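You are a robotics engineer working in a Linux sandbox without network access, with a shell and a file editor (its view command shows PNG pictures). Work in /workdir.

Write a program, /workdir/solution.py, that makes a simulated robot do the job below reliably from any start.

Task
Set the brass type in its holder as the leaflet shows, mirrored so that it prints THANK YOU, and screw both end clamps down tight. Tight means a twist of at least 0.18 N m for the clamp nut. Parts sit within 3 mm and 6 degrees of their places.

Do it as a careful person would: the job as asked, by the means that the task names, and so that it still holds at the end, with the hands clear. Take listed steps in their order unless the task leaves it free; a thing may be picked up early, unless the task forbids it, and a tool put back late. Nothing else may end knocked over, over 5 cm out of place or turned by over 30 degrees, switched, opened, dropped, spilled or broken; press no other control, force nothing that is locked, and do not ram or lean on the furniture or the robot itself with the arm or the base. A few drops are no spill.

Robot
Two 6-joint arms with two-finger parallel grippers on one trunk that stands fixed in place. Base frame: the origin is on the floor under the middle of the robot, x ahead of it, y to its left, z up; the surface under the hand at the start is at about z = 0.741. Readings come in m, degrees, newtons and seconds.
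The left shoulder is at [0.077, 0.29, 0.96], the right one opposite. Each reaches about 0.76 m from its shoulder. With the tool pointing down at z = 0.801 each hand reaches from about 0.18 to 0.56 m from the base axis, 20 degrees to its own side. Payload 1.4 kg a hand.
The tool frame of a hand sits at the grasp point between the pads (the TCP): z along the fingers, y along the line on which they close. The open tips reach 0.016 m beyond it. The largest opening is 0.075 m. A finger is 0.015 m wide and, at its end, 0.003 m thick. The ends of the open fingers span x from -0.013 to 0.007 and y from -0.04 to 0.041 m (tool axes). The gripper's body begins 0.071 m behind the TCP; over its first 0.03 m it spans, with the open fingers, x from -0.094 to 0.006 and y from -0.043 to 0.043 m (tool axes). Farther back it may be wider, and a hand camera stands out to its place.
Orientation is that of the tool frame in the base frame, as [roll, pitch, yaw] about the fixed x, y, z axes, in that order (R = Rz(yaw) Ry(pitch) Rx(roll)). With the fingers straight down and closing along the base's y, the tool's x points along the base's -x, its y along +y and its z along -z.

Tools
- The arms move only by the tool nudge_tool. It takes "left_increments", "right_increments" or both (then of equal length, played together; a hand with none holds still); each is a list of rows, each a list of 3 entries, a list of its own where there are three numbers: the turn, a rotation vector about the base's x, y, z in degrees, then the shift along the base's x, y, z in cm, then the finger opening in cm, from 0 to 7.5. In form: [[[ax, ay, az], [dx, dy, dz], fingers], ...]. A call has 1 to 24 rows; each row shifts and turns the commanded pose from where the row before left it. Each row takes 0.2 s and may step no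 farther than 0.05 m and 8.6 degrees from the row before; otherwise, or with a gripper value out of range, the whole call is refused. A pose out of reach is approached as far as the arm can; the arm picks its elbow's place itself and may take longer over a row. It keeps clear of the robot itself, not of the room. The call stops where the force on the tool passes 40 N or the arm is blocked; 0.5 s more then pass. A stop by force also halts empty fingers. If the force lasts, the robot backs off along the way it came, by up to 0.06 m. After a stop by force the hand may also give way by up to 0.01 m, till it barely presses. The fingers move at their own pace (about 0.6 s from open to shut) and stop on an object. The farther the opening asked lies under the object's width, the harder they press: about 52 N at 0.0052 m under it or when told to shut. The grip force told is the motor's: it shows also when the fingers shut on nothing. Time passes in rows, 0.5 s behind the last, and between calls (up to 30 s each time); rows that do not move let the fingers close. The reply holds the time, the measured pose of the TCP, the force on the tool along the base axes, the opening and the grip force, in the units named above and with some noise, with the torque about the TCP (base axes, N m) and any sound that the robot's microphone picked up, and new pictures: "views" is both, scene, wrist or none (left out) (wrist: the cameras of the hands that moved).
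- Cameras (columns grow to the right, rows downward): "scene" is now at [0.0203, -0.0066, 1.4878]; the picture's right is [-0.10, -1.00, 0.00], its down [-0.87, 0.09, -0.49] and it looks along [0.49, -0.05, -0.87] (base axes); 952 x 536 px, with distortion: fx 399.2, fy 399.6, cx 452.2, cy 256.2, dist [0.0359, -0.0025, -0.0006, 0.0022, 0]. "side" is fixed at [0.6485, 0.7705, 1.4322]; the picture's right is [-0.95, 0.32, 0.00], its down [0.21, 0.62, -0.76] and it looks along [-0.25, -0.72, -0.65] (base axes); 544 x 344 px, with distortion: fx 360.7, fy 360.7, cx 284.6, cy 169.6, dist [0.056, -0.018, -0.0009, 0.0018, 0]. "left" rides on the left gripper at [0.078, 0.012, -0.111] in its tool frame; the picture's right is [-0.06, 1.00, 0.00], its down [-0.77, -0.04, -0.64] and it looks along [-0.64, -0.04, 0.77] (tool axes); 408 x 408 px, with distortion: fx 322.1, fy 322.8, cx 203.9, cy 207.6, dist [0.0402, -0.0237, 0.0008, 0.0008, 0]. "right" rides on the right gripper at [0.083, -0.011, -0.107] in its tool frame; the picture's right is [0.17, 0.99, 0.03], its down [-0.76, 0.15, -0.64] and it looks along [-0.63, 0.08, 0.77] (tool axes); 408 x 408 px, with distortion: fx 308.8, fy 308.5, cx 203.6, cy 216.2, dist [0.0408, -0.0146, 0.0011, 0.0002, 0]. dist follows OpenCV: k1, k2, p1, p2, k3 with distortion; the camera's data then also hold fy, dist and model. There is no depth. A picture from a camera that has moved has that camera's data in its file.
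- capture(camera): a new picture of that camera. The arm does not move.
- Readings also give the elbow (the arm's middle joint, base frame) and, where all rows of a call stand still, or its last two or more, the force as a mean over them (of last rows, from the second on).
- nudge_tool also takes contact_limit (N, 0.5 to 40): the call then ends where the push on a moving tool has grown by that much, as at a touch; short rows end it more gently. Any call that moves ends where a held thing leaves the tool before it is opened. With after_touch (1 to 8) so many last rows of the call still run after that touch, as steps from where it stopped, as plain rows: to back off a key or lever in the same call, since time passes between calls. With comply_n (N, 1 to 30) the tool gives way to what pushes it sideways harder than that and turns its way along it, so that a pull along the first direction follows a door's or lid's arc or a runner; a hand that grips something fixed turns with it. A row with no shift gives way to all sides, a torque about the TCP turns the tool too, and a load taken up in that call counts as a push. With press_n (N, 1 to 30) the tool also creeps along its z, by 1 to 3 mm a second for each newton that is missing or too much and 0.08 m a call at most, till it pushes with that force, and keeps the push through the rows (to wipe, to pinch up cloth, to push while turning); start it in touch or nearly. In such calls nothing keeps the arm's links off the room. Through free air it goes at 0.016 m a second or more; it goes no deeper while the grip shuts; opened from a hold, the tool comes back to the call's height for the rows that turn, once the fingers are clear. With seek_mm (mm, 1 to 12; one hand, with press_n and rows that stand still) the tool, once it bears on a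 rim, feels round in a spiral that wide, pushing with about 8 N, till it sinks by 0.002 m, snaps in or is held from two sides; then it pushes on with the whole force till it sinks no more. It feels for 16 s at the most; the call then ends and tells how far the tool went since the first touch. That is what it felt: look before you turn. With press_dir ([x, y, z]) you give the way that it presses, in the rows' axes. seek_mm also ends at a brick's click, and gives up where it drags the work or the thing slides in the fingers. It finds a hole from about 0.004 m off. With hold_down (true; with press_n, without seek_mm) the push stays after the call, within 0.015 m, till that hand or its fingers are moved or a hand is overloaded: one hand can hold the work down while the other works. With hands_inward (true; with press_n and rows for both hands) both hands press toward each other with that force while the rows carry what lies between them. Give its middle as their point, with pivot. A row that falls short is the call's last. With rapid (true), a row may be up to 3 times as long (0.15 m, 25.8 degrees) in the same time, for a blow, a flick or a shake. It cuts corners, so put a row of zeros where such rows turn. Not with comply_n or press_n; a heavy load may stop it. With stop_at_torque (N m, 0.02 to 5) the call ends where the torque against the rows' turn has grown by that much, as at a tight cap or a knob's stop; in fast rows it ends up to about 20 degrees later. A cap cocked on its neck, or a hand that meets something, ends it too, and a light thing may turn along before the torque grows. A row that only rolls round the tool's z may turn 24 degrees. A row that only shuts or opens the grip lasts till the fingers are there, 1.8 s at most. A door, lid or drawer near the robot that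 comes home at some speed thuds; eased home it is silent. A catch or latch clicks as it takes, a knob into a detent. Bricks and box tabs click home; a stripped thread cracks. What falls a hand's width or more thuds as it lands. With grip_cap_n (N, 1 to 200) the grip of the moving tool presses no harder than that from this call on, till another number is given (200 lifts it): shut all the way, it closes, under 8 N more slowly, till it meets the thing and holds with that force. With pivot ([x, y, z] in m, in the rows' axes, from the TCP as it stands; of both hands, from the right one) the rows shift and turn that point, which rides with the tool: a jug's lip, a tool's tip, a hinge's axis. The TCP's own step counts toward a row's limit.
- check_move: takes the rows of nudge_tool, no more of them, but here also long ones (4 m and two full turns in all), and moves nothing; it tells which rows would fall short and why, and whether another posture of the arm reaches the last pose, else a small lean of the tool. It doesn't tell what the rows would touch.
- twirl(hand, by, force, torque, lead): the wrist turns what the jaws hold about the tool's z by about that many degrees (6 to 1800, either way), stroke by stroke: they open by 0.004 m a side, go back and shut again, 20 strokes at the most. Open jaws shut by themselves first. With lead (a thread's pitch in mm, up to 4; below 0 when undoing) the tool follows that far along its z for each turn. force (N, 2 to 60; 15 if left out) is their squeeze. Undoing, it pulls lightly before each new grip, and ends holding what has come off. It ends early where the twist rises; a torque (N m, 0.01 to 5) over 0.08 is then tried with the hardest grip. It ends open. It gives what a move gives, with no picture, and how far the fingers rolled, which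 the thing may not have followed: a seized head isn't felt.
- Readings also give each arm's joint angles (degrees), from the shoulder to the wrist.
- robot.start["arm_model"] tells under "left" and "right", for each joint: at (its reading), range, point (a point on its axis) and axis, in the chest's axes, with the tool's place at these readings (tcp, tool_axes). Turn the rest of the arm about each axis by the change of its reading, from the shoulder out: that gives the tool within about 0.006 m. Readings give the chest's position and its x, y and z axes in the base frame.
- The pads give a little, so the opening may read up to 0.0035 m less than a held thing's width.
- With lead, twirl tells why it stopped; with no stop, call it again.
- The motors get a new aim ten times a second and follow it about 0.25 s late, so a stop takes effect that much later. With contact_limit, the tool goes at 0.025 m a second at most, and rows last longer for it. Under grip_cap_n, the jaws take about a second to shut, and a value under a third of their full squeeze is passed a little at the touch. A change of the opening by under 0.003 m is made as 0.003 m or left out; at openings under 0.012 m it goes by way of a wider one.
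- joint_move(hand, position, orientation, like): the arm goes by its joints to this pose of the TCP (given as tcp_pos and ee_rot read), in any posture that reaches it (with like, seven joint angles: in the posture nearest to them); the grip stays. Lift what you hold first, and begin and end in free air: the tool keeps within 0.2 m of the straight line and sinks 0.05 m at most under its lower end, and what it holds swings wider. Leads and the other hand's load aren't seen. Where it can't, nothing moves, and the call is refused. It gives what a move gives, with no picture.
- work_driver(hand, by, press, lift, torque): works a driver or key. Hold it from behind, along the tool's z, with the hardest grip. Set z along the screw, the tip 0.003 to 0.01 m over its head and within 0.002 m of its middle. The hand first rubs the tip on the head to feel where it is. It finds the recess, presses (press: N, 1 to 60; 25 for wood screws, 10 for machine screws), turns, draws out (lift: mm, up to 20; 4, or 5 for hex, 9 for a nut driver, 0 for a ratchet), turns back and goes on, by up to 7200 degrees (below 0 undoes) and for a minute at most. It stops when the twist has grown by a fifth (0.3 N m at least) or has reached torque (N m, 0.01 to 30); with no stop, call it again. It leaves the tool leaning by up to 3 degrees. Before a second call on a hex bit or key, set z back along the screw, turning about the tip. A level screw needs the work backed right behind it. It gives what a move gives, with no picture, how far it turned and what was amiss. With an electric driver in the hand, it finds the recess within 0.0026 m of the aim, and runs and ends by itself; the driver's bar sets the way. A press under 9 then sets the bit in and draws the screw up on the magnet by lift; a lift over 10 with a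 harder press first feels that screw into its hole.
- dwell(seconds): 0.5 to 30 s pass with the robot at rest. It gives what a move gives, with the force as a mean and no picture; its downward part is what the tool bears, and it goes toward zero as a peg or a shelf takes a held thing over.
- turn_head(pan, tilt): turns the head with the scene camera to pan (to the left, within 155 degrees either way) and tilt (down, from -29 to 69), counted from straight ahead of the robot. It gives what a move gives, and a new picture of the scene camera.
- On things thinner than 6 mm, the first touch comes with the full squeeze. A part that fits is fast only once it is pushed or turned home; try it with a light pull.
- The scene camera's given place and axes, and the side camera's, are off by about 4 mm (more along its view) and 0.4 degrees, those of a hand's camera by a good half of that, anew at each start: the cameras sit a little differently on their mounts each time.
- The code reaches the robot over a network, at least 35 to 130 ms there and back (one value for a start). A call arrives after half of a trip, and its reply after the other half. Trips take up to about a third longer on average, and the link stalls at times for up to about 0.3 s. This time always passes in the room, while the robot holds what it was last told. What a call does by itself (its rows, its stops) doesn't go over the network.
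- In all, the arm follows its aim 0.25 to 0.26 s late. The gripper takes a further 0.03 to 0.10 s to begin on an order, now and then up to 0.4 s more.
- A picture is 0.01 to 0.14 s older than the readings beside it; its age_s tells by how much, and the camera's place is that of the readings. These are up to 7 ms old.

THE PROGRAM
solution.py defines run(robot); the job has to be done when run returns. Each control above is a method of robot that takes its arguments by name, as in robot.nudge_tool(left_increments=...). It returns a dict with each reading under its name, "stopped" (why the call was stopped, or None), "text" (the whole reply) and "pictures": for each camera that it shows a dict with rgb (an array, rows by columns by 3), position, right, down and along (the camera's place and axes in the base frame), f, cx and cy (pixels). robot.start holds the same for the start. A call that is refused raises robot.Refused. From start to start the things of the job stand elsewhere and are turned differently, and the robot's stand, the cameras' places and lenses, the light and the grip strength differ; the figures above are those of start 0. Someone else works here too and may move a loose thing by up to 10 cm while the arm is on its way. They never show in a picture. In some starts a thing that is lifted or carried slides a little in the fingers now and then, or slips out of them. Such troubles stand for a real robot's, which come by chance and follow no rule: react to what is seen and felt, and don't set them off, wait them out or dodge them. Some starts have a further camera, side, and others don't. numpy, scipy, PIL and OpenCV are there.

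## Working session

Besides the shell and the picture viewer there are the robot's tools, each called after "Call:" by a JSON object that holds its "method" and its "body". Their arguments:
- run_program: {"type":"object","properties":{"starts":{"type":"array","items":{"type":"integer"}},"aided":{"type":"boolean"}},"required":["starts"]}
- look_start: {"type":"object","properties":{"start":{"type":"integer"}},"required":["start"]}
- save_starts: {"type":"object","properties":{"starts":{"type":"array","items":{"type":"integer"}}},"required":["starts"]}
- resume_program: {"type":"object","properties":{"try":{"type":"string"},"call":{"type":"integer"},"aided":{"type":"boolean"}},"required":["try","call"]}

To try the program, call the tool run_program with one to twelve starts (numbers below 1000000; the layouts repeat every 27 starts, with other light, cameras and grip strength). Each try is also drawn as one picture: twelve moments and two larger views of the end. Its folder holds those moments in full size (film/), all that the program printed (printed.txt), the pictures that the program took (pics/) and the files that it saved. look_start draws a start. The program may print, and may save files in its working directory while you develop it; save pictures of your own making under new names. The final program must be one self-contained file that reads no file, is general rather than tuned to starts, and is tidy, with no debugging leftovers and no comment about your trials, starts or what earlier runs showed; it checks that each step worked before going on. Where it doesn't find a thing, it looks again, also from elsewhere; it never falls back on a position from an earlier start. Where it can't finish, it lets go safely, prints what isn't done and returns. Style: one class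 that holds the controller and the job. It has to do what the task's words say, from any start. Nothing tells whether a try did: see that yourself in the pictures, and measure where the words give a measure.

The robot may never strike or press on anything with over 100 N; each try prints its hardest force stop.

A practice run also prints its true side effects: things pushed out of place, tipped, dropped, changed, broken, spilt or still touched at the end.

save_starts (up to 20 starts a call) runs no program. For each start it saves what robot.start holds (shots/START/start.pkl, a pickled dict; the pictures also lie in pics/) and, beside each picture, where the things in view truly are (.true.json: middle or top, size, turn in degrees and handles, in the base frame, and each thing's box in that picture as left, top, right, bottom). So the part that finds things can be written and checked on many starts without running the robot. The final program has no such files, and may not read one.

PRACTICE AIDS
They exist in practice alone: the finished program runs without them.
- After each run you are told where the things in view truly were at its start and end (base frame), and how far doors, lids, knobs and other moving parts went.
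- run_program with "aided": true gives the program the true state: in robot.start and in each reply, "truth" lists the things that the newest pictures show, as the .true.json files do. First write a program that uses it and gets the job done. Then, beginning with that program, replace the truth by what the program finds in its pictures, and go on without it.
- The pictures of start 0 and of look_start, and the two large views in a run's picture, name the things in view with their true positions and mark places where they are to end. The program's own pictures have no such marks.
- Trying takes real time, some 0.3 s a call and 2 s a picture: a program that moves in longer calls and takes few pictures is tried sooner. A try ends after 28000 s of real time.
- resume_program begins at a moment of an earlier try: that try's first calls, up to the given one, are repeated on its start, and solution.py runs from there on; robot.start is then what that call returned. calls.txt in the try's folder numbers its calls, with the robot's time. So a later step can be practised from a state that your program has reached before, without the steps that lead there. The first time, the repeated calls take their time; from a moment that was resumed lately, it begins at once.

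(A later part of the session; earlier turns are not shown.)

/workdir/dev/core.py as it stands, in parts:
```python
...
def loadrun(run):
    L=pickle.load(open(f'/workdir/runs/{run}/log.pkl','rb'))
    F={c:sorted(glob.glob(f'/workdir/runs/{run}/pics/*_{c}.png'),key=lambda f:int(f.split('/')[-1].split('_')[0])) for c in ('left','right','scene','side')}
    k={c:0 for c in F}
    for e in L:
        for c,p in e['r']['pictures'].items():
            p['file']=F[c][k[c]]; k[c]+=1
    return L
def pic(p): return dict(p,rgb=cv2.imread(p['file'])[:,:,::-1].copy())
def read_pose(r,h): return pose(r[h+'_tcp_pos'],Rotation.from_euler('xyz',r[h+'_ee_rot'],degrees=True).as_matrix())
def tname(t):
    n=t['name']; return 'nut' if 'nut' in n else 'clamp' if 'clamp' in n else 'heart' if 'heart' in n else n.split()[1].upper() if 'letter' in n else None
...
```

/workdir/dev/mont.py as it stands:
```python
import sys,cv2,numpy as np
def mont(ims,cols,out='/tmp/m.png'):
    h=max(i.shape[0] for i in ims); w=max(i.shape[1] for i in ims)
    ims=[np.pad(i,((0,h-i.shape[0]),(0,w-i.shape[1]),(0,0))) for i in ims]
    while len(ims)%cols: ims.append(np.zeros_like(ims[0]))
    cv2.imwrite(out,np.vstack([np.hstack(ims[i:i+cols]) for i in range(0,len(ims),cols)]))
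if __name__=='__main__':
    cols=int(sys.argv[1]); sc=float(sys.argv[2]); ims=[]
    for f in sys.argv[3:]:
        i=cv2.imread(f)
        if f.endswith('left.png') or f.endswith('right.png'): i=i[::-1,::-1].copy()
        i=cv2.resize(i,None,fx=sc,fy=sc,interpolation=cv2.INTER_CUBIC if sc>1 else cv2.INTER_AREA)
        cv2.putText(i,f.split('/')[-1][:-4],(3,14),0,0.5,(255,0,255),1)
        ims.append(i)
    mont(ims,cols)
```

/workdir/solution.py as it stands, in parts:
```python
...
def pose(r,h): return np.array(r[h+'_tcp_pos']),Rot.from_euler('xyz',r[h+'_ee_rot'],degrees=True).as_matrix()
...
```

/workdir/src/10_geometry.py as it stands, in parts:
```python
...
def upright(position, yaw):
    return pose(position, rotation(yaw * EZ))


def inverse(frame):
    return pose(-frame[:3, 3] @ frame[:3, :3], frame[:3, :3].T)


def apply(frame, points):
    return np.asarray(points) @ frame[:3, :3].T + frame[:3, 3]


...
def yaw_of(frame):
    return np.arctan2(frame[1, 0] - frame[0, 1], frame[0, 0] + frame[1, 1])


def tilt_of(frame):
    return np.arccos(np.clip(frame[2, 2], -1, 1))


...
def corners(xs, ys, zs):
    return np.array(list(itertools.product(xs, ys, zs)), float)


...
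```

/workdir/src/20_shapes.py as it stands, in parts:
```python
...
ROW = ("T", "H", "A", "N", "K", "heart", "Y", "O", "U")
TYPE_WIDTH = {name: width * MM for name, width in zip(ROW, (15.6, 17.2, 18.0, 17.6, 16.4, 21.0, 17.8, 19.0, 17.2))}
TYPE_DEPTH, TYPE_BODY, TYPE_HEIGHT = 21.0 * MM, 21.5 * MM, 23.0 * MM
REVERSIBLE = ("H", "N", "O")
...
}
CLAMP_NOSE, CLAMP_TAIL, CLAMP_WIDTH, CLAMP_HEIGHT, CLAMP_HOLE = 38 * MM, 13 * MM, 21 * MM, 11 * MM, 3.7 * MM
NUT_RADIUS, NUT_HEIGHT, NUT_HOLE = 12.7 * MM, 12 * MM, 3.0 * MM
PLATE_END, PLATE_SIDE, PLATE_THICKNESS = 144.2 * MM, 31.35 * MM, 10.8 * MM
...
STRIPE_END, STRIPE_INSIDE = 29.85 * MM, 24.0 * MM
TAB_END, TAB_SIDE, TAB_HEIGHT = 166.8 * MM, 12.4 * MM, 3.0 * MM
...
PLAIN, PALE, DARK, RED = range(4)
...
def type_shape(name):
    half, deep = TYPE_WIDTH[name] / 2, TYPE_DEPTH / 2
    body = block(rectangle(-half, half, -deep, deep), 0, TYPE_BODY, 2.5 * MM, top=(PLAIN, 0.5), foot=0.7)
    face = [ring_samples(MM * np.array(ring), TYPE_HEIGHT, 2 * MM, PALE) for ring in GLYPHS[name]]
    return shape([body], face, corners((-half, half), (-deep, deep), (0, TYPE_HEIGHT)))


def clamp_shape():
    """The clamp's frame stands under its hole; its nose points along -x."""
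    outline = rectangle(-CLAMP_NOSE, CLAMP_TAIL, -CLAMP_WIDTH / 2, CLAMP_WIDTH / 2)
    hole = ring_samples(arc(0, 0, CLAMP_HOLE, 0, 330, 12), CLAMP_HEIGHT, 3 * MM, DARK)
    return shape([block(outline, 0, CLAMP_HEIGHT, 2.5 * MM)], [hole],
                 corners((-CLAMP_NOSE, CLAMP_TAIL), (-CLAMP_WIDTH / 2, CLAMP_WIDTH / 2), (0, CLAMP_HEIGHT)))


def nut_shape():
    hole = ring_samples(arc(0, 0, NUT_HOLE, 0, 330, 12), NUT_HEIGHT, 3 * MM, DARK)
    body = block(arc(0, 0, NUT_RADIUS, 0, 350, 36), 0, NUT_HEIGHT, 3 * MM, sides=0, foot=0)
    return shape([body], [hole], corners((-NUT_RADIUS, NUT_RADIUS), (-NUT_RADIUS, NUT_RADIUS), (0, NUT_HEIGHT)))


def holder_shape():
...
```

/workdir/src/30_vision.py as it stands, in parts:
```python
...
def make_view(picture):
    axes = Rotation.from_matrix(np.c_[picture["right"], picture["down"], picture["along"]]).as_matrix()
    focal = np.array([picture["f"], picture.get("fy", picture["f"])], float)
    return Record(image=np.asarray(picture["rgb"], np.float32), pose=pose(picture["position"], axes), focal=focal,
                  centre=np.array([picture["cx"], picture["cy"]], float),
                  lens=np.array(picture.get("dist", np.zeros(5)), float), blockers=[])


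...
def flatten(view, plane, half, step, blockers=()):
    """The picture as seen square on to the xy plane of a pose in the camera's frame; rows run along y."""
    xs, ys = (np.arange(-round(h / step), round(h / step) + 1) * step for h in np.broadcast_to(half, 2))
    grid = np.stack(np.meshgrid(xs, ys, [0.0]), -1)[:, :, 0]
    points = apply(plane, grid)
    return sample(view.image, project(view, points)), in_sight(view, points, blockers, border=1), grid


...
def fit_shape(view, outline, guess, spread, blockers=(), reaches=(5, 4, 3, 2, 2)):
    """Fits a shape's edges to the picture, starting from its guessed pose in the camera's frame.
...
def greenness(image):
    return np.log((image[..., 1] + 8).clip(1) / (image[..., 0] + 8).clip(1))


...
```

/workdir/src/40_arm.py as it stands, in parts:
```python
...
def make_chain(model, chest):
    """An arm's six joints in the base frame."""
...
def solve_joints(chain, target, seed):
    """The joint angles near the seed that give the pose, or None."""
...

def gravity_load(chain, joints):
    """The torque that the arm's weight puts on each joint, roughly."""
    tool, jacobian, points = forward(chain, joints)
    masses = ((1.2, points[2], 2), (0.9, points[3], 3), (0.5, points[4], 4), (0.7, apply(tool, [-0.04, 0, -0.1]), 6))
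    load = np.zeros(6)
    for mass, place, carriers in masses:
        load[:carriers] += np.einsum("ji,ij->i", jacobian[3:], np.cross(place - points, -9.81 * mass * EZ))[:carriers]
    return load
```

View /tmp/m.png

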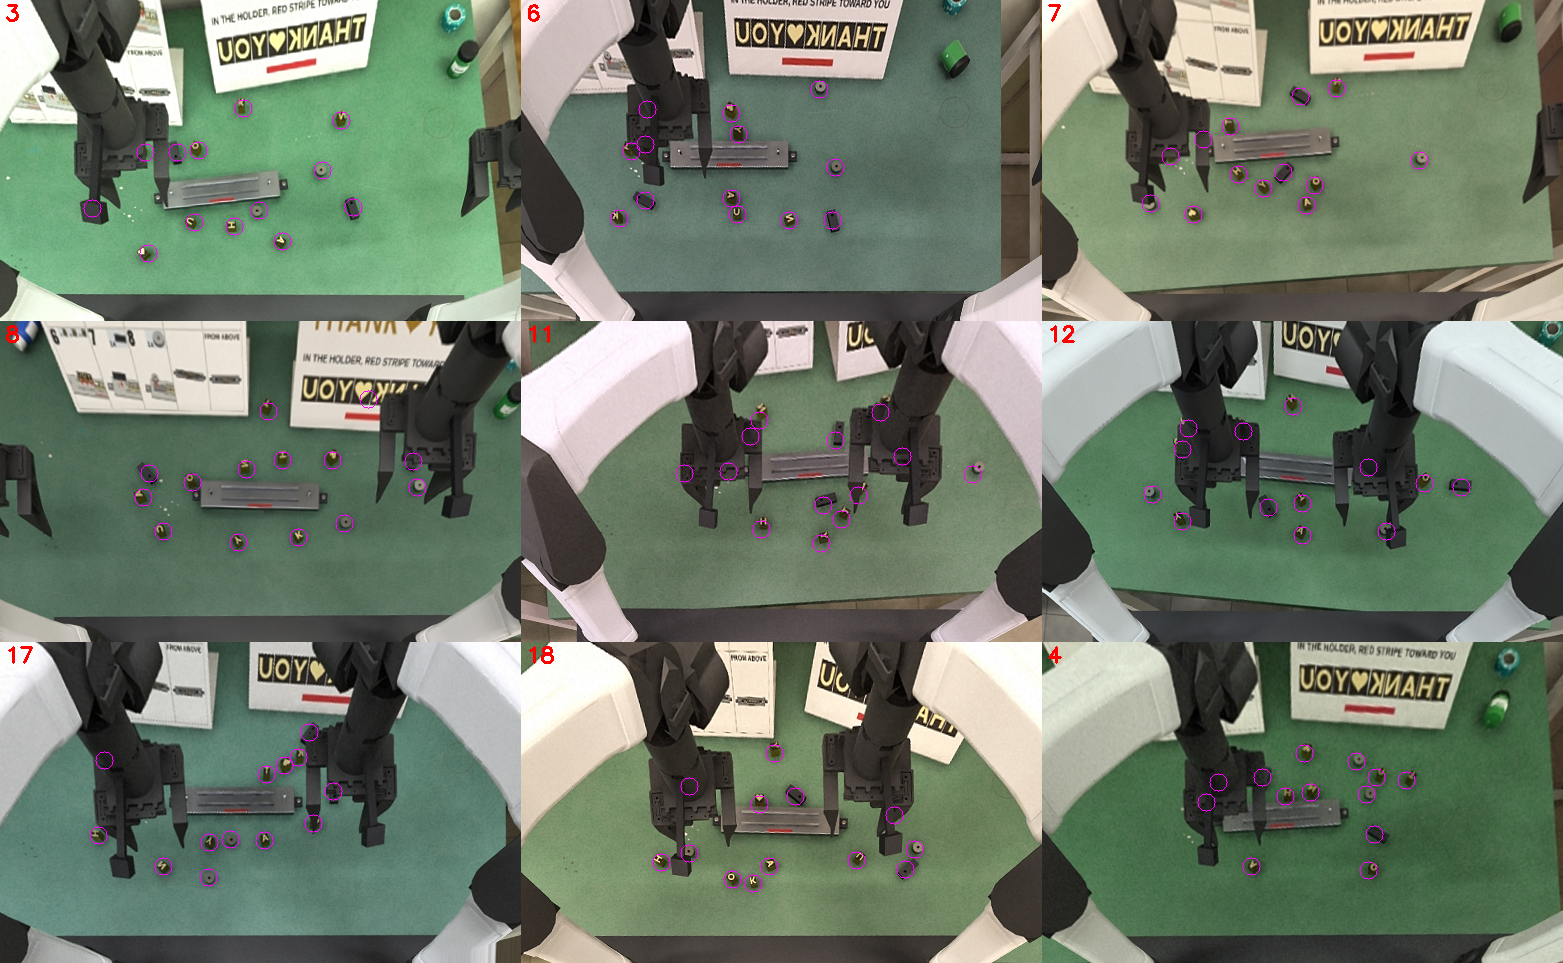

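```bash
cd /workdir/dev && sed -n '/^def run/,$p' ../runs/005_start0/solution.py; python3 - <<'E'
from core import *
L=loadrun('005_start0'); CH={h:make_chain(L[0]['r']['arm_model'][h],pose(L[0]['r']['chest position'])) for h in ('left','right')}
prev=None
for e in L:
    if e['name']!='nudge_tool' or 'left_increments' not in e['kw'] : continue
    h='left'; r=e['r']; q=solve_joints(CH[h],read_pose(r,h),np.array(r[h+'_joint angles'])[MOVING_JOINTS]*DEG); qc=solve_joints(CH[h],pose(*e['cmd'][h]),q)
    if qc is None: continue
    if prev is not None and not e['r']['pictures']: print(e['n'],str(e['tag'])[:6],'dq',((q-prev)/DEG).round(2),'e',((qc-q)/DEG).round(2))
    prev=q
E
```

```text
def run(robot):
    x=X(robot)
    x.jm('right',[0.25,-0.45,1.0],ori(-20)); x.jm('left',[0.25,0.45,1.0],ori(20))
    x.call('turn_head',pan=0,tilt=58)
    p=np.array([.42,.08,.84]); x.jm('left',p,ori(-90))
    for ax in range(3):
        for d in [1]*12+[-1]*24+[1]*12:
            p=p+np.eye(3)[ax]*d*.0015
            x.go('left',p,tag=f'step{ax}')
        x.go('left',p,still=4,tag='still'); x.call('dwell','dwell',seconds=3)
    for h,sg in (('left',1),('right',-1)):
        for (px,py,pz,yaw,pit,rol) in [(.44,.08,.84,-90,0,0),(.44,.02,.82,-90,0,0),(.44,-.04,.82,-90,20,0),(.44,.10,.80,-90,0,0),(.46,.06,.86,-60,0,0),(.46,.06,.86,-30,0,0),(.46,.06,.86,0,0,0),(.46,.10,.86,30,0,0),(.46,.12,.86,60,0,0),(.46,.08,.86,85,0,0),
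            (.42,.08,.82,0,20,0),(.42,.08,.82,-30,45,0),(.44,.08,.84,-90,0,15),(.44,.08,.84,-90,0,-15),(.44,.08,.84,-90,0,0),(.44,.08,.90,-90,0,0),(.44,.08,.84,-90,0,0),(.42,.08,.84,-90,0,0),(.44,.08,.84,-90,0,0),(.46,.08,.84,-90,0,0),(.44,.08,.84,-90,0,0),(.44,.06,.84,-90,0,0),(.44,.08,.84,-90,0,0),(.44,.10,.84,-90,0,0),(.44,.08,.84,-90,0,0),(.44,.08,.82,-90,0,0),(.44,.08,.84,-90,0,0)]:
            if h not in x.cmd or abs(x.cmd[h][0][1])>.4: x.jm(h,[px,sg*py,pz+.05],ori(sg*yaw,pit,sg*rol))
            x.go(h,[px,sg*py,pz],ori(sg*yaw,pit,sg*rol),still=1,views='wrist',tag='pic')
        x.go(h,[.44,sg*.08,.92])
        x.jm(h,[0.25,sg*0.45,1.0],ori(sg*20))
        for w in (7.5,5,4,3,2.1,0): x.go(h,x.cmd[h][0],w=w,still=4,views='wrist',tag='finger')
    x.save()
6 step0 dq [ 0.02  0.54 -0.7   0.17  0.    0.02] e [-0.44  0.81 -0.72  0.61  0.6  -0.74]
7 step0 dq [-0.2   0.15 -0.43  0.28 -0.   -0.2 ] e [-0.35  0.95 -0.81  0.56  0.6  -0.65]
8 step0 dq [-0.14  0.37 -0.69  0.37  0.08 -0.04] e [-0.32  0.87 -0.65  0.41  0.52 -0.72]
9 step0 dq [-0.18  0.28 -0.42  0.14 -0.   -0.18] e [-0.25  0.89 -0.75  0.5   0.53 -0.65]
10 step0 dq [-0.1   0.4  -0.63  0.23 -0.   -0.1 ] e [-0.26  0.79 -0.65  0.49  0.53 -0.67]
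11 step0 dq [-0.09  0.22 -0.34  0.12 -0.   -0.09] e [-0.28  0.87 -0.85  0.61  0.53 -0.69]
12 step0 dq [-0.12  0.39 -0.83  0.38 -0.08 -0.11] e [-0.28  0.78 -0.56  0.47  0.61 -0.68]
13 step0 dq [-0.09  0.18 -0.29  0.18  0.08 -0.09] e [-0.3   0.92 -0.81  0.53  0.53 -0.7 ]
14 step0 dq [-0.12  0.35 -0.6   0.25 -0.   -0.12] e [-0.28  0.87 -0.76  0.52  0.53 -0.69]
15 step0 dq [-0.18  0.31 -0.5   0.2  -0.   -0.18] e [-0.21  0.87 -0.82  0.57  0.53 -0.61]
16 step0 dq [-0.07  0.42 -0.8   0.38 -0.   -0.17] e [-0.24  0.77 -0.59  0.44  0.54 -0.55]
17 step0 dq [ 0.03  0.07 -0.17  0.1   0.    0.03] e [-0.17  0.39  0.15  0.09  0.54 -0.47]
18 step0 dq [ 0.02 -0.1   0.37 -0.14  0.02  0.02] e [-0.08  0.17  0.33 -0.01  0.51 -0.38]
19 step0 dq [ 0.09 -0.03  0.67 -0.14  0.01  0.08] e [-0.06 -0.11  0.22 -0.12  0.5  -0.36]
20 step0 dq [ 0.04  0.07  0.43 -0.14 -0.01 -0.07] e [ 0.02 -0.48  0.34 -0.22  0.51 -0.18]
21 step0 dq [ 0.07 -0.    0.5  -0.27 -0.04  0.07] e [ 0.05 -0.78  0.38 -0.19  0.55 -0.14]
22 step0 dq [ 0.11 -0.03  0.79 -0.27  0.01  0.01] e [ 0.05 -1.06  0.12 -0.16  0.54 -0.04]
23 step0 dq [-0.04 -0.33  0.51 -0.31 -0.02 -0.04] e [ 0.2  -1.02  0.15 -0.08  0.56  0.11]
24 step0 dq [ 0.05 -0.39  0.66 -0.26 -0.    0.05] e [ 0.27 -0.92  0.01 -0.04  0.56  0.17]
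25 step0 dq [ 0.17 -0.06  0.18  0.02  0.02  0.17] e [ 0.21 -1.16  0.35 -0.29  0.54  0.11]
26 step0 dq [ 0.06 -0.26  0.28 -0.08 -0.08  0.06] e [ 0.26 -1.19  0.59 -0.43  0.62  0.17]
27 step0 dq [ 0.02 -0.35  0.45 -0.11 -0.    0.02] e [ 0.36 -1.13  0.65 -0.55  0.62  0.26]
28 step0 dq [ 0.17 -0.17  0.6  -0.38  0.08  0.17] e [ 0.3  -1.25  0.55 -0.39  0.54  0.2 ]
29 step0 dq [ 0.06 -0.43  0.52 -0.09 -0.    0.06] e [ 0.35 -1.11  0.53 -0.51  0.55  0.26]
30 step0 dq [ 0.07 -0.18  0.35 -0.23 -0.08  0.07] e [ 0.4  -1.21  0.68 -0.5   0.63  0.3 ]
31 step0 dq [ 0.16 -0.33  0.6  -0.36  0.06  0.16] e [ 0.36 -1.16  0.57 -0.35  0.57  0.26]
32 step0 dq [-0.   -0.3   0.62 -0.24 -0.06 -0.  ] e [ 0.48 -1.15  0.44 -0.32  0.63  0.38]
33 step0 dq [ 0.16 -0.26  0.41 -0.23  0.06  0.16] e [ 0.44 -1.16  0.51 -0.29  0.57  0.34]
34 step0 dq [ 0.25 -0.34  0.56 -0.22 -0.    0.25] e [ 0.3  -1.09  0.43 -0.28  0.58  0.21]
35 step0 dq [-0.   -0.16  0.27 -0.02 -0.06 -0.01] e [ 0.43 -1.2   0.64 -0.46  0.64  0.33]
36 step0 dq [ 0.26 -0.38  0.74 -0.3   0.08  0.16] e [ 0.28 -1.09  0.38 -0.36  0.56  0.29]
37 step0 dq [ 0.18 -0.16  0.28 -0.12 -0.    0.18] e [ 0.22 -1.2   0.57 -0.44  0.56  0.22]
38 step0 dq [ 0.05 -0.26  0.48 -0.22 -0.    0.05] e [ 0.29 -1.21  0.55 -0.41  0.56  0.29]
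39 step0 dq [ 0.03 -0.4   0.62 -0.29 -0.08  0.03] e [ 0.38 -1.08  0.38 -0.32  0.65  0.38]
40 step0 dq [ 0.25 -0.36  0.39 -0.11  0.06  0.25] e [ 0.25 -0.98  0.45 -0.4   0.59  0.25]
41 step0 dq [-0.01 -0.02  0.11 -0.09  0.   -0.01] e [ 0.14 -0.7  -0.12 -0.12  0.59  0.14]
42 step0 dq [-0.03 -0.01  0.02 -0.01  0.   -0.03] e [ 0.05 -0.42 -0.59  0.08  0.59  0.05]
43 step0 dq [-0.19  0.1  -0.44  0.2  -0.02  0.01] e [ 0.11 -0.26 -0.62  0.08  0.61 -0.08]
44 step0 dq [ 0.02  0.01 -0.83  0.19 -0.01 -0.07] e [-0.03  0.01 -0.25  0.09  0.62 -0.13]
45 step0 dq [-0.06 -0.05  0.08 -0.11  0.06  0.04] e [-0.09  0.33 -0.8   0.4   0.56 -0.29]
46 step0 dq [-0.04  0.01 -0.51  0.22 -0.04 -0.03] e [-0.17  0.59 -0.77  0.39  0.6  -0.37]
47 step0 dq [-0.07 -0.04 -0.51  0.19  0.02 -0.06] e [-0.22  0.91 -0.74  0.4   0.58 -0.43]
48 step0 dq [-0.01  0.5  -0.93  0.44 -0.   -0.11] e [-0.33  0.69 -0.3   0.17  0.58 -0.43]
49 step0 dq [-0.21  0.23 -0.37  0.14 -0.   -0.21] e [-0.24  0.74 -0.42  0.24  0.58 -0.35]
50 step0 dq [-0.04  0.03 -0.04  0.   -0.   -0.04] e [-0.31  0.99 -0.87  0.45  0.58 -0.42]
51 step0 dq [-0.13  0.52 -0.84  0.32 -0.   -0.13] e [-0.3   0.75 -0.53  0.34  0.58 -0.41]
52 step0 dq [-0.01  0.36 -0.73  0.37 -0.   -0.01] e [-0.4   0.67 -0.3   0.19  0.58 -0.5 ]
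53 still dq [ 0.    0.03 -0.07  0.04 -0.    0.  ] e [-0.4   0.64 -0.23  0.15  0.58 -0.51]
55 step1 dq [-0.2  -0.14  0.23 -0.23 -0.02 -0.2 ] e [-0.36  0.58 -0.1   0.22  0.6  -0.46]
56 step1 dq [-0.22  0.12 -0.12  0.06  0.08 -0.12] e [-0.29  0.25  0.38  0.    0.52 -0.5 ]
57 step1 dq [-0.16 -0.13  0.2  -0.07 -0.   -0.16] e [-0.29  0.18  0.54 -0.08  0.53 -0.5 ]
58 step1 dq [-0.03  0.07  0.22  0.07 -0.02 -0.03] e [-0.42 -0.1   0.68 -0.31  0.54 -0.62]
59 step1 dq [-0.25 -0.02  0.54 -0.16 -0.02 -0.25] e [-0.33 -0.29  0.5  -0.3   0.56 -0.53]
60 step1 dq [-0.11  0.08  0.25  0.03 -0.01 -0.11] e [-0.39 -0.57  0.6  -0.48  0.57 -0.58]
61 step1 dq [-0.14 -0.06  0.21 -0.14  0.   -0.14] e [-0.41 -0.7   0.74 -0.49  0.57 -0.6 ]
62 step1 dq [-0.24  0.03  0.28 -0.17  0.03 -0.24] e [-0.32 -0.93  0.81 -0.47  0.55 -0.52]
63 step1 dq [-0.12 -0.04  0.7  -0.38  0.05 -0.22] e [-0.37 -1.09  0.45 -0.23  0.5  -0.46]
64 step1 dq [-0.13  0.02  0.04  0.03 -0.06 -0.13] e [-0.4  -1.31  0.75 -0.4   0.55 -0.49]
65 step1 dq [-0.31 -0.38  0.55 -0.17  0.01 -0.31] e [-0.25 -1.12  0.54 -0.38  0.55 -0.35]
66 step1 dq [-0.14 -0.18  0.28 -0.11  0.   -0.14] e [-0.27 -1.13  0.59 -0.41  0.54 -0.37]
67 step1 dq [ 0.07  0.01  0.03 -0.04 -0.    0.07] e [-0.18 -0.95  0.22 -0.23  0.55 -0.27]
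68 step1 dq [ 0.02  0.14 -0.17  0.17  0.02  0.02] e [-0.03 -0.89  0.06 -0.26  0.52 -0.13]
69 step1 dq [ 0.18  0.04 -0.03 -0.02 -0.    0.08] e [-0.05 -0.74 -0.25 -0.1   0.52 -0.05]
70 step1 dq [ 0.04 -0.04  0.01 -0.02 -0.08 -0.07] e [ 0.07 -0.5  -0.6   0.07  0.6   0.18]
71 step1 dq [ 0.01 -0.08 -0.05 -0.09  0.03  0.11] e [ 0.22 -0.23 -0.9   0.31  0.57  0.22]
72 step1 dq [ 0.08  0.04 -0.49  0.01  0.06  0.08] e [ 0.3  -0.06 -0.76  0.45  0.51  0.31]
73 step1 dq [ 0.13  0.02 -0.6   0.3  -0.05  0.23] e [ 0.33  0.12 -0.51  0.3   0.56  0.23]
74 step1 dq [ 0.08  0.   -0.34  0.11  0.03 -0.02] e [ 0.41  0.31 -0.53  0.34  0.52  0.41]
75 step1 dq [ 0.27 -0.06 -0.35  0.13 -0.05  0.28] e [ 0.29  0.58 -0.54  0.36  0.57  0.29]
76 step1 dq [ 0.16  0.04 -0.39  0.21 -0.02  0.16] e [ 0.29  0.75 -0.51  0.3   0.59  0.29]
77 step1 dq [ 0.14  0.06 -0.08  0.02  0.    0.24] e [ 0.31  0.89 -0.79  0.44  0.59  0.21]
78 step1 dq [ 0.1   0.33 -0.49  0.15  0.    0.1 ] e [ 0.37  0.77 -0.67  0.45  0.59  0.26]
79 step1 dq [ 0.18  0.33 -0.55  0.22  0.    0.18] e [ 0.35  0.65 -0.49  0.39  0.59  0.24]
80 step1 dq [ 0.03  0.07 -0.2   0.13  0.    0.03] e [ 0.47  0.79 -0.66  0.42  0.59  0.37]
81 step1 dq [ 0.22  0.18 -0.24  0.06  0.    0.22] e [ 0.4   0.83 -0.8   0.53  0.58  0.3 ]
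82 step1 dq [ 0.17  0.39 -0.77  0.39  0.    0.17] e [ 0.39  0.66 -0.41  0.31  0.58  0.28]
83 step1 dq [ 0.25  0.24 -0.31  0.06  0.    0.15] e [ 0.29  0.64 -0.49  0.41  0.58  0.28]
84 step1 dq [ 0.08  0.27 -0.45  0.26 -0.06  0.08] e [ 0.36  0.59 -0.43  0.32  0.64  0.36]
85 step1 dq [ 0.2   0.08 -0.23  0.15  0.    0.2 ] e [ 0.31  0.74 -0.6   0.34  0.64  0.31]
86 step1 dq [ 0.07  0.34 -0.34 -0.08  0.06  0.08] e [ 0.39  0.62 -0.65  0.6   0.58  0.38]
87 step1 dq [ 0.19  0.33 -0.73  0.39  0.    0.19] e [ 0.35  0.51 -0.33  0.38  0.58  0.34]
88 step1 dq [ 0.09  0.02 -0.27  0.18 -0.08  0.09] e [ 0.41  0.72 -0.47  0.37  0.65  0.4 ]
89 step1 dq [ 0.25  0.22 -0.37  0.15  0.    0.25] e [ 0.31  0.72 -0.5   0.4   0.65  0.3 ]
90 step1 dq [ 0.09  0.04 -0.15  0.1   0.    0.19] e [ 0.37  0.91 -0.77  0.48  0.65  0.27]
91 step1 dq [ 0.02 -0.03  0.04 -0.08  0.06  0.02] e [ 0.21  0.72 -0.39  0.39  0.59  0.1 ]
92 step1 dq [-0.04  0.01 -0.02  0.01 -0.   -0.04] e [ 0.09  0.48  0.03  0.2   0.59 -0.01]
93 step1 dq [-0.11 -0.04  0.13 -0.02 -0.06 -0.11] e [ 0.05  0.29  0.3   0.04  0.65 -0.05]
94 step1 dq [-0.06  0.09  0.1   0.08  0.04  0.04] e [-0.04 -0.03  0.6  -0.22  0.61 -0.24]
95 step1 dq [-0.07 -0.08  0.37 -0.15  0.02  0.03] e [-0.12 -0.18  0.63 -0.25  0.6  -0.42]
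96 step1 dq [-0.08 -0.01  0.65 -0.27 -0.02 -0.18] e [-0.19 -0.38  0.38 -0.14  0.62 -0.39]
97 step1 dq [-0.03  0.03  0.23  0.03  0.04 -0.03] e [-0.32 -0.63  0.54 -0.34  0.59 -0.51]
98 step1 dq [-0.17  0.02  0.51 -0.26  0.04 -0.17] e [-0.3  -0.87  0.41 -0.25  0.55 -0.5 ]
99 step1 dq [-0.09 -0.09  0.48 -0.17 -0.04 -0.19] e [-0.36 -1.    0.31 -0.24  0.58 -0.46]
100 step1 dq [-0.15 -0.12  0.29 -0.02  0.02 -0.15] e [-0.36 -1.09  0.4  -0.39  0.56 -0.46]
101 step1 dq [-0.11 -0.27  0.39 -0.12  0.   -0.11] e [-0.41 -1.04  0.39 -0.43  0.56 -0.5 ]
102 step1 dq [-0.1  -0.17  0.39 -0.22  0.   -0.1 ] e [-0.47 -1.08  0.37 -0.37  0.56 -0.56]
103 still dq [0. 0. 0. 0. 0. 0.] e [-0.47 -1.08  0.37 -0.37  0.56 -0.56]
105 step2 dq [-0.1  -0.08  0.01  0.02 -0.08 -0.1 ] e [-0.36 -1.1   0.19 -0.11  0.64 -0.46]
106 step2 dq [-0.05 -0.19  0.12 -0.01  0.06 -0.05] e [-0.31 -1.01 -0.11  0.18  0.58 -0.41]
107 step2 dq [-0.01 -0.07 -0.07  0.14  0.   -0.01] e [-0.3  -1.04 -0.23  0.33  0.58 -0.4 ]
108 step2 dq [-0.01 -0.09  0.08  0.    0.   -0.01] e [-0.29 -1.05 -0.5   0.6   0.58 -0.39]
109 step2 dq [-0.    0.08 -0.16  0.49  0.06 -0.  ] e [-0.29 -1.22 -0.53  0.39  0.51 -0.39]
110 step2 dq [-0.03 -0.17 -0.09  0.2  -0.08 -0.03] e [-0.26 -1.14 -0.63  0.47  0.59 -0.36]
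111 step2 dq [-0.01 -0.04 -0.39  0.56  0.02 -0.  ] e [-0.25 -1.2  -0.44  0.19  0.57 -0.35]
112 step2 dq [-0.   -0.24  0.19 -0.03  0.06 -0.  ] e [-0.25 -1.04 -0.83  0.5   0.51 -0.35]
113 step2 dq [-0.    0.1  -0.5   0.34 -0.08 -0.  ] e [-0.25 -1.23 -0.52  0.45  0.59 -0.35]
114 step2 dq [-0.05 -0.19 -0.35  0.54  0.   -0.05] e [-0.2  -1.12 -0.38  0.2   0.59 -0.3 ]
115 step2 dq [ 0.05 -0.19  0.14 -0.03  0.06  0.05] e [-0.25 -1.02 -0.73  0.52  0.53 -0.35]
116 step2 dq [-0.   -0.05 -0.52  0.65 -0.06 -0.  ] e [-0.25 -1.05 -0.41  0.16  0.59 -0.34]
117 step2 dq [-0.   -0.08  0.07 -0.21  0.04 -0.  ] e [-0.25 -0.89 -0.28  0.08  0.55 -0.34]
118 step2 dq [ 0.03  0.1  -0.17  0.07 -0.    0.03] e [-0.27 -0.9   0.1  -0.28  0.56 -0.37]
119 step2 dq [ 0.   -0.03  0.09 -0.19 -0.02 -0.  ] e [-0.27 -0.78  0.21 -0.37  0.58 -0.37]
120 step2 dq [-0.02  0.01  0.04 -0.26  0.04 -0.02] e [-0.25 -0.7   0.37 -0.4   0.54 -0.35]
121 step2 dq [ 0.01  0.03  0.16 -0.33 -0.02  0.01] e [-0.26 -0.64  0.41 -0.35  0.56 -0.36]
122 step2 dq [-0.01 -0.05  0.11 -0.2  -0.02 -0.01] e [-0.25 -0.5   0.49 -0.43  0.58 -0.35]
123 step2 dq [-0.    0.01  0.1  -0.19  0.06  0.  ] e [-0.25 -0.42  0.57 -0.52  0.52 -0.35]
124 step2 dq [ 0.05  0.08  0.04 -0.25 -0.02  0.05] e [-0.3  -0.4   0.73 -0.55  0.54 -0.4 ]
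125 step2 dq [-0.09 -0.07  0.6  -0.59 -0.08 -0.09] e [-0.22 -0.23  0.31 -0.24  0.62 -0.31]
126 step2 dq [ 0.03  0.07 -0.08  0.07  0.08  0.03] e [-0.25 -0.21  0.58 -0.59  0.54 -0.34]
127 step2 dq [-0.01  0.05  0.01 -0.34 -0.04 -0.01] e [-0.24 -0.16  0.75 -0.53  0.58 -0.33]
128 step2 dq [ 0.08 -0.06  0.62 -0.42  0.02  0.08] e [-0.32  0.    0.3  -0.39  0.56 -0.42]
129 step2 dq [-0.06  0.04 -0.06 -0.19  0.04 -0.05] e [-0.26  0.07  0.54 -0.47  0.52 -0.36]
130 step2 dq [-0.01 -0.06  0.39 -0.47 -0.02 -0.01] e [-0.25  0.23  0.32 -0.27  0.54 -0.35]
131 step2 dq [-0.04  0.1  -0.05 -0.04 -0.   -0.04] e [-0.21  0.24  0.54 -0.5   0.54 -0.31]
132 step2 dq [ 0.04 -0.04  0.29 -0.39 -0.02  0.04] e [-0.25  0.38  0.43 -0.39  0.56 -0.35]
133 step2 dq [-0.01 -0.    0.06 -0.2  -0.02 -0.01] e [-0.25  0.49  0.53 -0.46  0.58 -0.35]
134 step2 dq [-0.07  0.1   0.09 -0.19 -0.   -0.07] e [-0.17  0.51  0.6  -0.55  0.58 -0.28]
135 step2 dq [ 0.07 -0.02  0.33 -0.38  0.06  0.07] e [-0.24  0.64  0.43 -0.44  0.52 -0.34]
136 step2 dq [-0.05 -0.08  0.34 -0.32 -0.08 -0.04] e [-0.19  0.83  0.25 -0.39  0.6  -0.3 ]
137 step2 dq [-0.01  0.17 -0.07 -0.1   0.   -0.01] e [-0.18  0.77  0.48 -0.56  0.6  -0.29]
138 step2 dq [ 0.05  0.09  0.01 -0.32  0.04  0.06] e [-0.24  0.8   0.62 -0.5   0.56 -0.35]
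139 step2 dq [-0.01  0.02  0.54 -0.48 -0.06 -0.01] e [-0.23  0.9   0.23 -0.29  0.62 -0.34]
140 step2 dq [-0.04  0.2   0.08 -0.28 -0.   -0.04] e [-0.19  0.82  0.3  -0.28  0.62 -0.3 ]
141 step2 dq [ 0.05 -0.   -0.01  0.07  0.08  0.05] e [-0.24  0.7   0.16 -0.08  0.54 -0.35]
142 step2 dq [-0.04 -0.    0.    0.08 -0.06 -0.04] e [-0.21  0.58  0.    0.11  0.6  -0.31]
143 step2 dq [ 0.   -0.09  0.14 -0.05  0.    0.  ] e [-0.21  0.56 -0.29  0.42  0.6  -0.31]
144 step2 dq [ 0.06  0.11 -0.21  0.52  0.06  0.06] e [-0.27  0.34 -0.23  0.17  0.54 -0.37]
145 step2 dq [-0.02 -0.06 -0.1   0.17 -0.   -0.02] e [-0.25  0.29 -0.28  0.27  0.54 -0.36]
146 step2 dq [-0.03  0.01 -0.13  0.12 -0.   -0.03] e [-0.22  0.17 -0.31  0.42  0.54 -0.32]
147 step2 dq [ 0.    0.01 -0.04  0.4  -0.02 -0.  ] e [-0.22  0.06 -0.43  0.29  0.56 -0.32]
148 step2 dq [ 0.01 -0.01 -0.03  0.18  0.02  0.01] e [-0.24 -0.04 -0.57  0.39  0.54 -0.34]
149 step2 dq [-0.07  0.03 -0.05  0.25 -0.04 -0.07] e [-0.17 -0.17 -0.68  0.41  0.58 -0.27]
150 step2 dq [ 0.1  -0.05 -0.06  0.25  0.02  0.1 ] e [-0.27 -0.23 -0.79  0.44  0.56 -0.37]
151 step2 dq [-0.05 -0.07 -0.09  0.16  0.   -0.05] e [-0.22 -0.26 -0.88  0.56  0.56 -0.32]
152 step2 dq [-0.04  0.07 -0.58  0.51  0.   -0.04] e [-0.19 -0.44 -0.47  0.32  0.56 -0.28]
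153 still dq [0. 0. 0. 0. 0. 0.] e [-0.19 -0.44 -0.47  0.32  0.56 -0.28]
182 None dq [  0.06  -1.76 -14.79  16.63  -0.06   0.06] e [ 0.16  1.3  -4.09  2.98  0.11  0.06]
```

```bash
cd /workdir && python3 - <<'E'
import re
p='src/20_shapes.py'; s=open(p).read()
s=s.replace("(15.6, 17.2, 18.0, 17.6, 16.4, 21.0, 17.8, 19.0, 17.2)","(15.5, 17.0, 18.2, 17.6, 16.5, 21.0, 17.6, 18.9, 17.1)")
s=s.replace("21.0 * MM, 21.5 * MM, 23.0 * MM","21.0 * MM, 21.1 * MM, 22.6 * MM")
s=s.replace("38 * MM, 13 * MM, 21 * MM, 11 * MM, 3.7 * MM","37.7 * MM, 12.9 * MM, 20.7 * MM, 10.8 * MM, 3.6 * MM")
open(p,'w').write(s)
p='src/40_arm.py'; s=open(p).read()
s=s[:s.index('\n\ndef gravity_load')]
open(p,'w').write(s)
E
cat > src/35_bench.py <<'E'


# ---------------------------------------------------------------- the bench as the head camera sees it

MAP_STEP, MAP_HALF, MAP_MIDDLE = 2 * MM, (0.36, 0.66), 0.54 * EX


def bench_map(view, camera, height):
    """The picture laid on a level plane, with how unlike the bench each cell looks (0 to 1)."""
    plane = pose(MAP_MIDDLE + height * EZ)
    image, valid, grid = flatten(view, inverse(camera) @ plane, MAP_HALF, MAP_STEP)
    tint = greenness(image)
    usual = np.median(tint[valid & (tint > 0.5 * np.percentile(tint[valid], 85))])
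    return Record(image=image, points=apply(plane, grid), odd=np.where(valid, np.clip(1.7 - 2 * tint / usual, 0, 1), 1),
                  light=np.median(image[valid & (tint > 0.8 * usual)], 0))


def map_cells(points):
    """The rows and columns of a bench map under the points."""
    cells = np.round((points[..., :2] - MAP_MIDDLE[:2] + MAP_HALF) / MAP_STEP).astype(int)
    cells = np.clip(cells, 0, np.round(2 * np.array(MAP_HALF) / MAP_STEP).astype(int))
    return cells[..., 1], cells[..., 0]


def disc(radius):
    size = 2 * round(radius / MAP_STEP) + 1
    return cv2.getStructuringElement(cv2.MORPH_ELLIPSE, (size, size))


def silhouette(bench, eye, points):
    """The cells of the map that the convex hull of the points covers, seen from the eye."""
    level = bench.points[0, 0, 2]
    rows, columns = map_cells(eye + (points - eye) * (eye[2] - level) / (eye[2] - points[:, 2:]))
    cover = np.zeros(bench.odd.shape, np.uint8)
    cv2.fillConvexPoly(cover, cv2.convexHull(np.c_[columns, rows].astype(np.int32)), 1)
    return cover


def guess_holder(bench):
    """The pose of a plate that lies on the bench behind a red stripe, or None."""
    red = (greenness(bench.image) < -0.5) & (bench.image[..., 0] > 1.6 * bench.image[..., 2])
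    count, labels = cv2.connectedComponents(red.astype(np.uint8))
    inside = corners(np.linspace(-1, 1, 24) * (PLATE_END - 6 * MM), np.array([-1, 0, 1]) * (PLATE_SIDE - 7 * MM), (0,))
    outside = corners(np.linspace(-1, 1, 24) * PLATE_END, np.array([-1, 1]) * (PLATE_SIDE + 16 * MM), (0,))
    best, found = 0.55, None
    for stripe in (bench.points[labels == label] for label in range(1, count)):
        if not 30 < len(stripe) < 250:
            continue
        along = np.linalg.eigh(np.cov(stripe[:, :2].T))[1][:, 1]
        for yaw in np.arctan2(along[1], along[0]) + np.array([0, 180])[:, None].repeat(7, 1).ravel() * DEG \
                + np.tile(np.arange(-3, 4), 2) * DEG:
            guess = upright(stripe.mean(0), yaw) @ pose((PLATE_SIDE + STRIPE_INSIDE) / 2 * EY)
            score = np.subtract(*(bench.odd[map_cells(apply(guess, part))].mean() for part in (inside, outside)))
            if score > best:
                best, found = score, guess
    return found


def fit_holder(view, guess, spread):
    """Fits the holder's edges; from a rough guess, first its outline against the bench."""
    if np.trace(spread[:3, :3]) > (5 * MM) ** 2:
        tinted = Record(**{**vars(view), "image": np.dstack([150 * greenness(view.image).clip(-0.6, 0.5)] * 3)})
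        scale = view.focal[0] / np.linalg.norm(guess[:3, 3])
        reaches = np.geomspace(np.clip(scale * 25 * MM, 8, 40), 5, 6).round()
        guess = fit_shape(tinted, PLATE_OUTLINE, guess, spread, reaches=reaches).pose
    return fit_shape(view, HOLDER, guess, np.diag(np.repeat([5 * MM, 2 * DEG], 3) ** 2))


def tall_things(bench, covered):
    """The cells that big things cover, such as the leaflet and the proof card, beyond the bench's near side."""
    clear = cv2.morphologyEx((bench.odd < 0.5).astype(np.uint8) | covered, cv2.MORPH_OPEN, disc(4 * MM))
    _, labels, sizes, _ = cv2.connectedComponentsWithStats(clear)
    other = (labels != 1 + sizes[1:, cv2.CC_STAT_AREA].argmax()).astype(np.uint8)
    big = cv2.dilate(cv2.morphologyEx(other, cv2.MORPH_OPEN, disc(26 * MM)), disc(12 * MM)) & other
    return big, big & (np.cumsum(1 - other, axis=1) > 20)


def loose_things(bench, known):
    """Places where something of a part's size lies that the known cells do not account for."""
    evidence = np.where(cv2.dilate(known, disc(3 * MM)), 0, bench.odd).astype(np.float32)
    evidence = cv2.morphologyEx(evidence, cv2.MORPH_OPEN, disc(4 * MM))
    density = cv2.GaussianBlur(evidence, None, 6 * MM / MAP_STEP)
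    places = []
    while density.max() > 0.35 and len(places) < 30:
        places.append(bench.points[np.unravel_index(density.argmax(), density.shape)])
        density[np.linalg.norm(bench.points - places[-1], axis=2) < 27 * MM] = 0
    return places
E
cat >> src/20_shapes.py <<'E'


SHAPES = {**{name: type_shape(name) for name in ROW}, "clamp": clamp_shape(), "nut": nut_shape()}
HOLDER = holder_shape()
PLATE_OUTLINE = Record(edges=HOLDER.edges[(HOLDER.edges[:, 2] == 0) & (HOLDER.edges[:, 6] == PLAIN)], solids=HOLDER.solids)
E
cat > dev/t_scene.py <<'E'
from core import *
ims=[]
for run in sys.argv[1:]:
    L=loadrun(run); e=[e for e in L if e['name']=='turn_head'][0]; v=make_view(pic(e['r']['pictures']['scene']))
    t=time.time(); b=bench_map(v,v.pose,.752); H=guess_holder(b)
    f=fit_holder(v,inverse(v.pose)@H,np.diag([.008,.008,.008,.01,.01,.05])**2); H=v.pose@f.pose
    print(run,H[:3,3],yaw_of(H)/DEG,tilt_of(H)/DEG,f.share,f.count)
    H=upright(H[:3,3],yaw_of(H)); eye=v.pose[:3,3]
    cov=np.zeros(b.odd.shape,np.uint8)
    for box in (corners((-PLATE_END,PLATE_END),(-PLATE_SIDE,PLATE_SIDE),(-PLATE_THICKNESS,0)),corners((-TAB_END,TAB_END),(-TAB_SIDE,TAB_SIDE),(-PLATE_THICKNESS,-4*MM))): cov|=silhouette(b,eye,apply(H,box))
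    big,tall=tall_things(b,cov); P=loose_things(b,cov|big); print(len(P),time.time()-t)
    T=[t for t in e['r'].get('truth',[]) if tname(t)]
    print([round(min(np.linalg.norm(np.array(t['centre'][:2])-p[:2]) for p in P)*1e3) for t in T])
    im=b.image[:,:,::-1].clip(0,255).astype(np.uint8).copy(); im[big>0,0]=255; im[tall>0,2]=255; im[tall>0,1]//=2
    for p in P: r,c=map_cells(p); cv2.circle(im,(int(c),int(r)),10,(255,0,255),1)
    ims.append(im.transpose(1,0,2)[::-1,::-1])
mont(ims,2)
E
cd dev && python3 t_scene.py 006_start0 006_start2 006_start12 006_start19
```

```text
006_start0 [0.4411 0.0131 0.7537] -91.05749646619458 0.1988457233327128 0.9472656250000001 248
30 0.24159932136535645
[3, 2, 1, 3, 2, 3, 3, 3, 3, 5, 6, 3, 1]
006_start2 [ 0.4763 -0.0356  0.7519] -90.46726860755248 1.6746047510153346 0.9130859375000001 248
26 0.2039027214050293
[6, 6, 7, 8, 6, 8, 5, 6, 6, 13, 6, 11, 9]
006_start12 [0.5424 0.0215 0.7472] -95.1641357694016 9.381109507465498 0.7587890625000001 248
30 0.20230937004089355
[6, 7, 7, 5, 7, 4, 4, 7, 5, 9, 7, 3, 8]
006_start19 [0.4975 0.1543 0.7567] -88.07406290091296 1.541540662893135 0.8203125000000001 248
30 0.2058544158935547
[8, 12, 12, 10, 10, 7, 8, 11, 9, 9, 12, 10, 8]
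```

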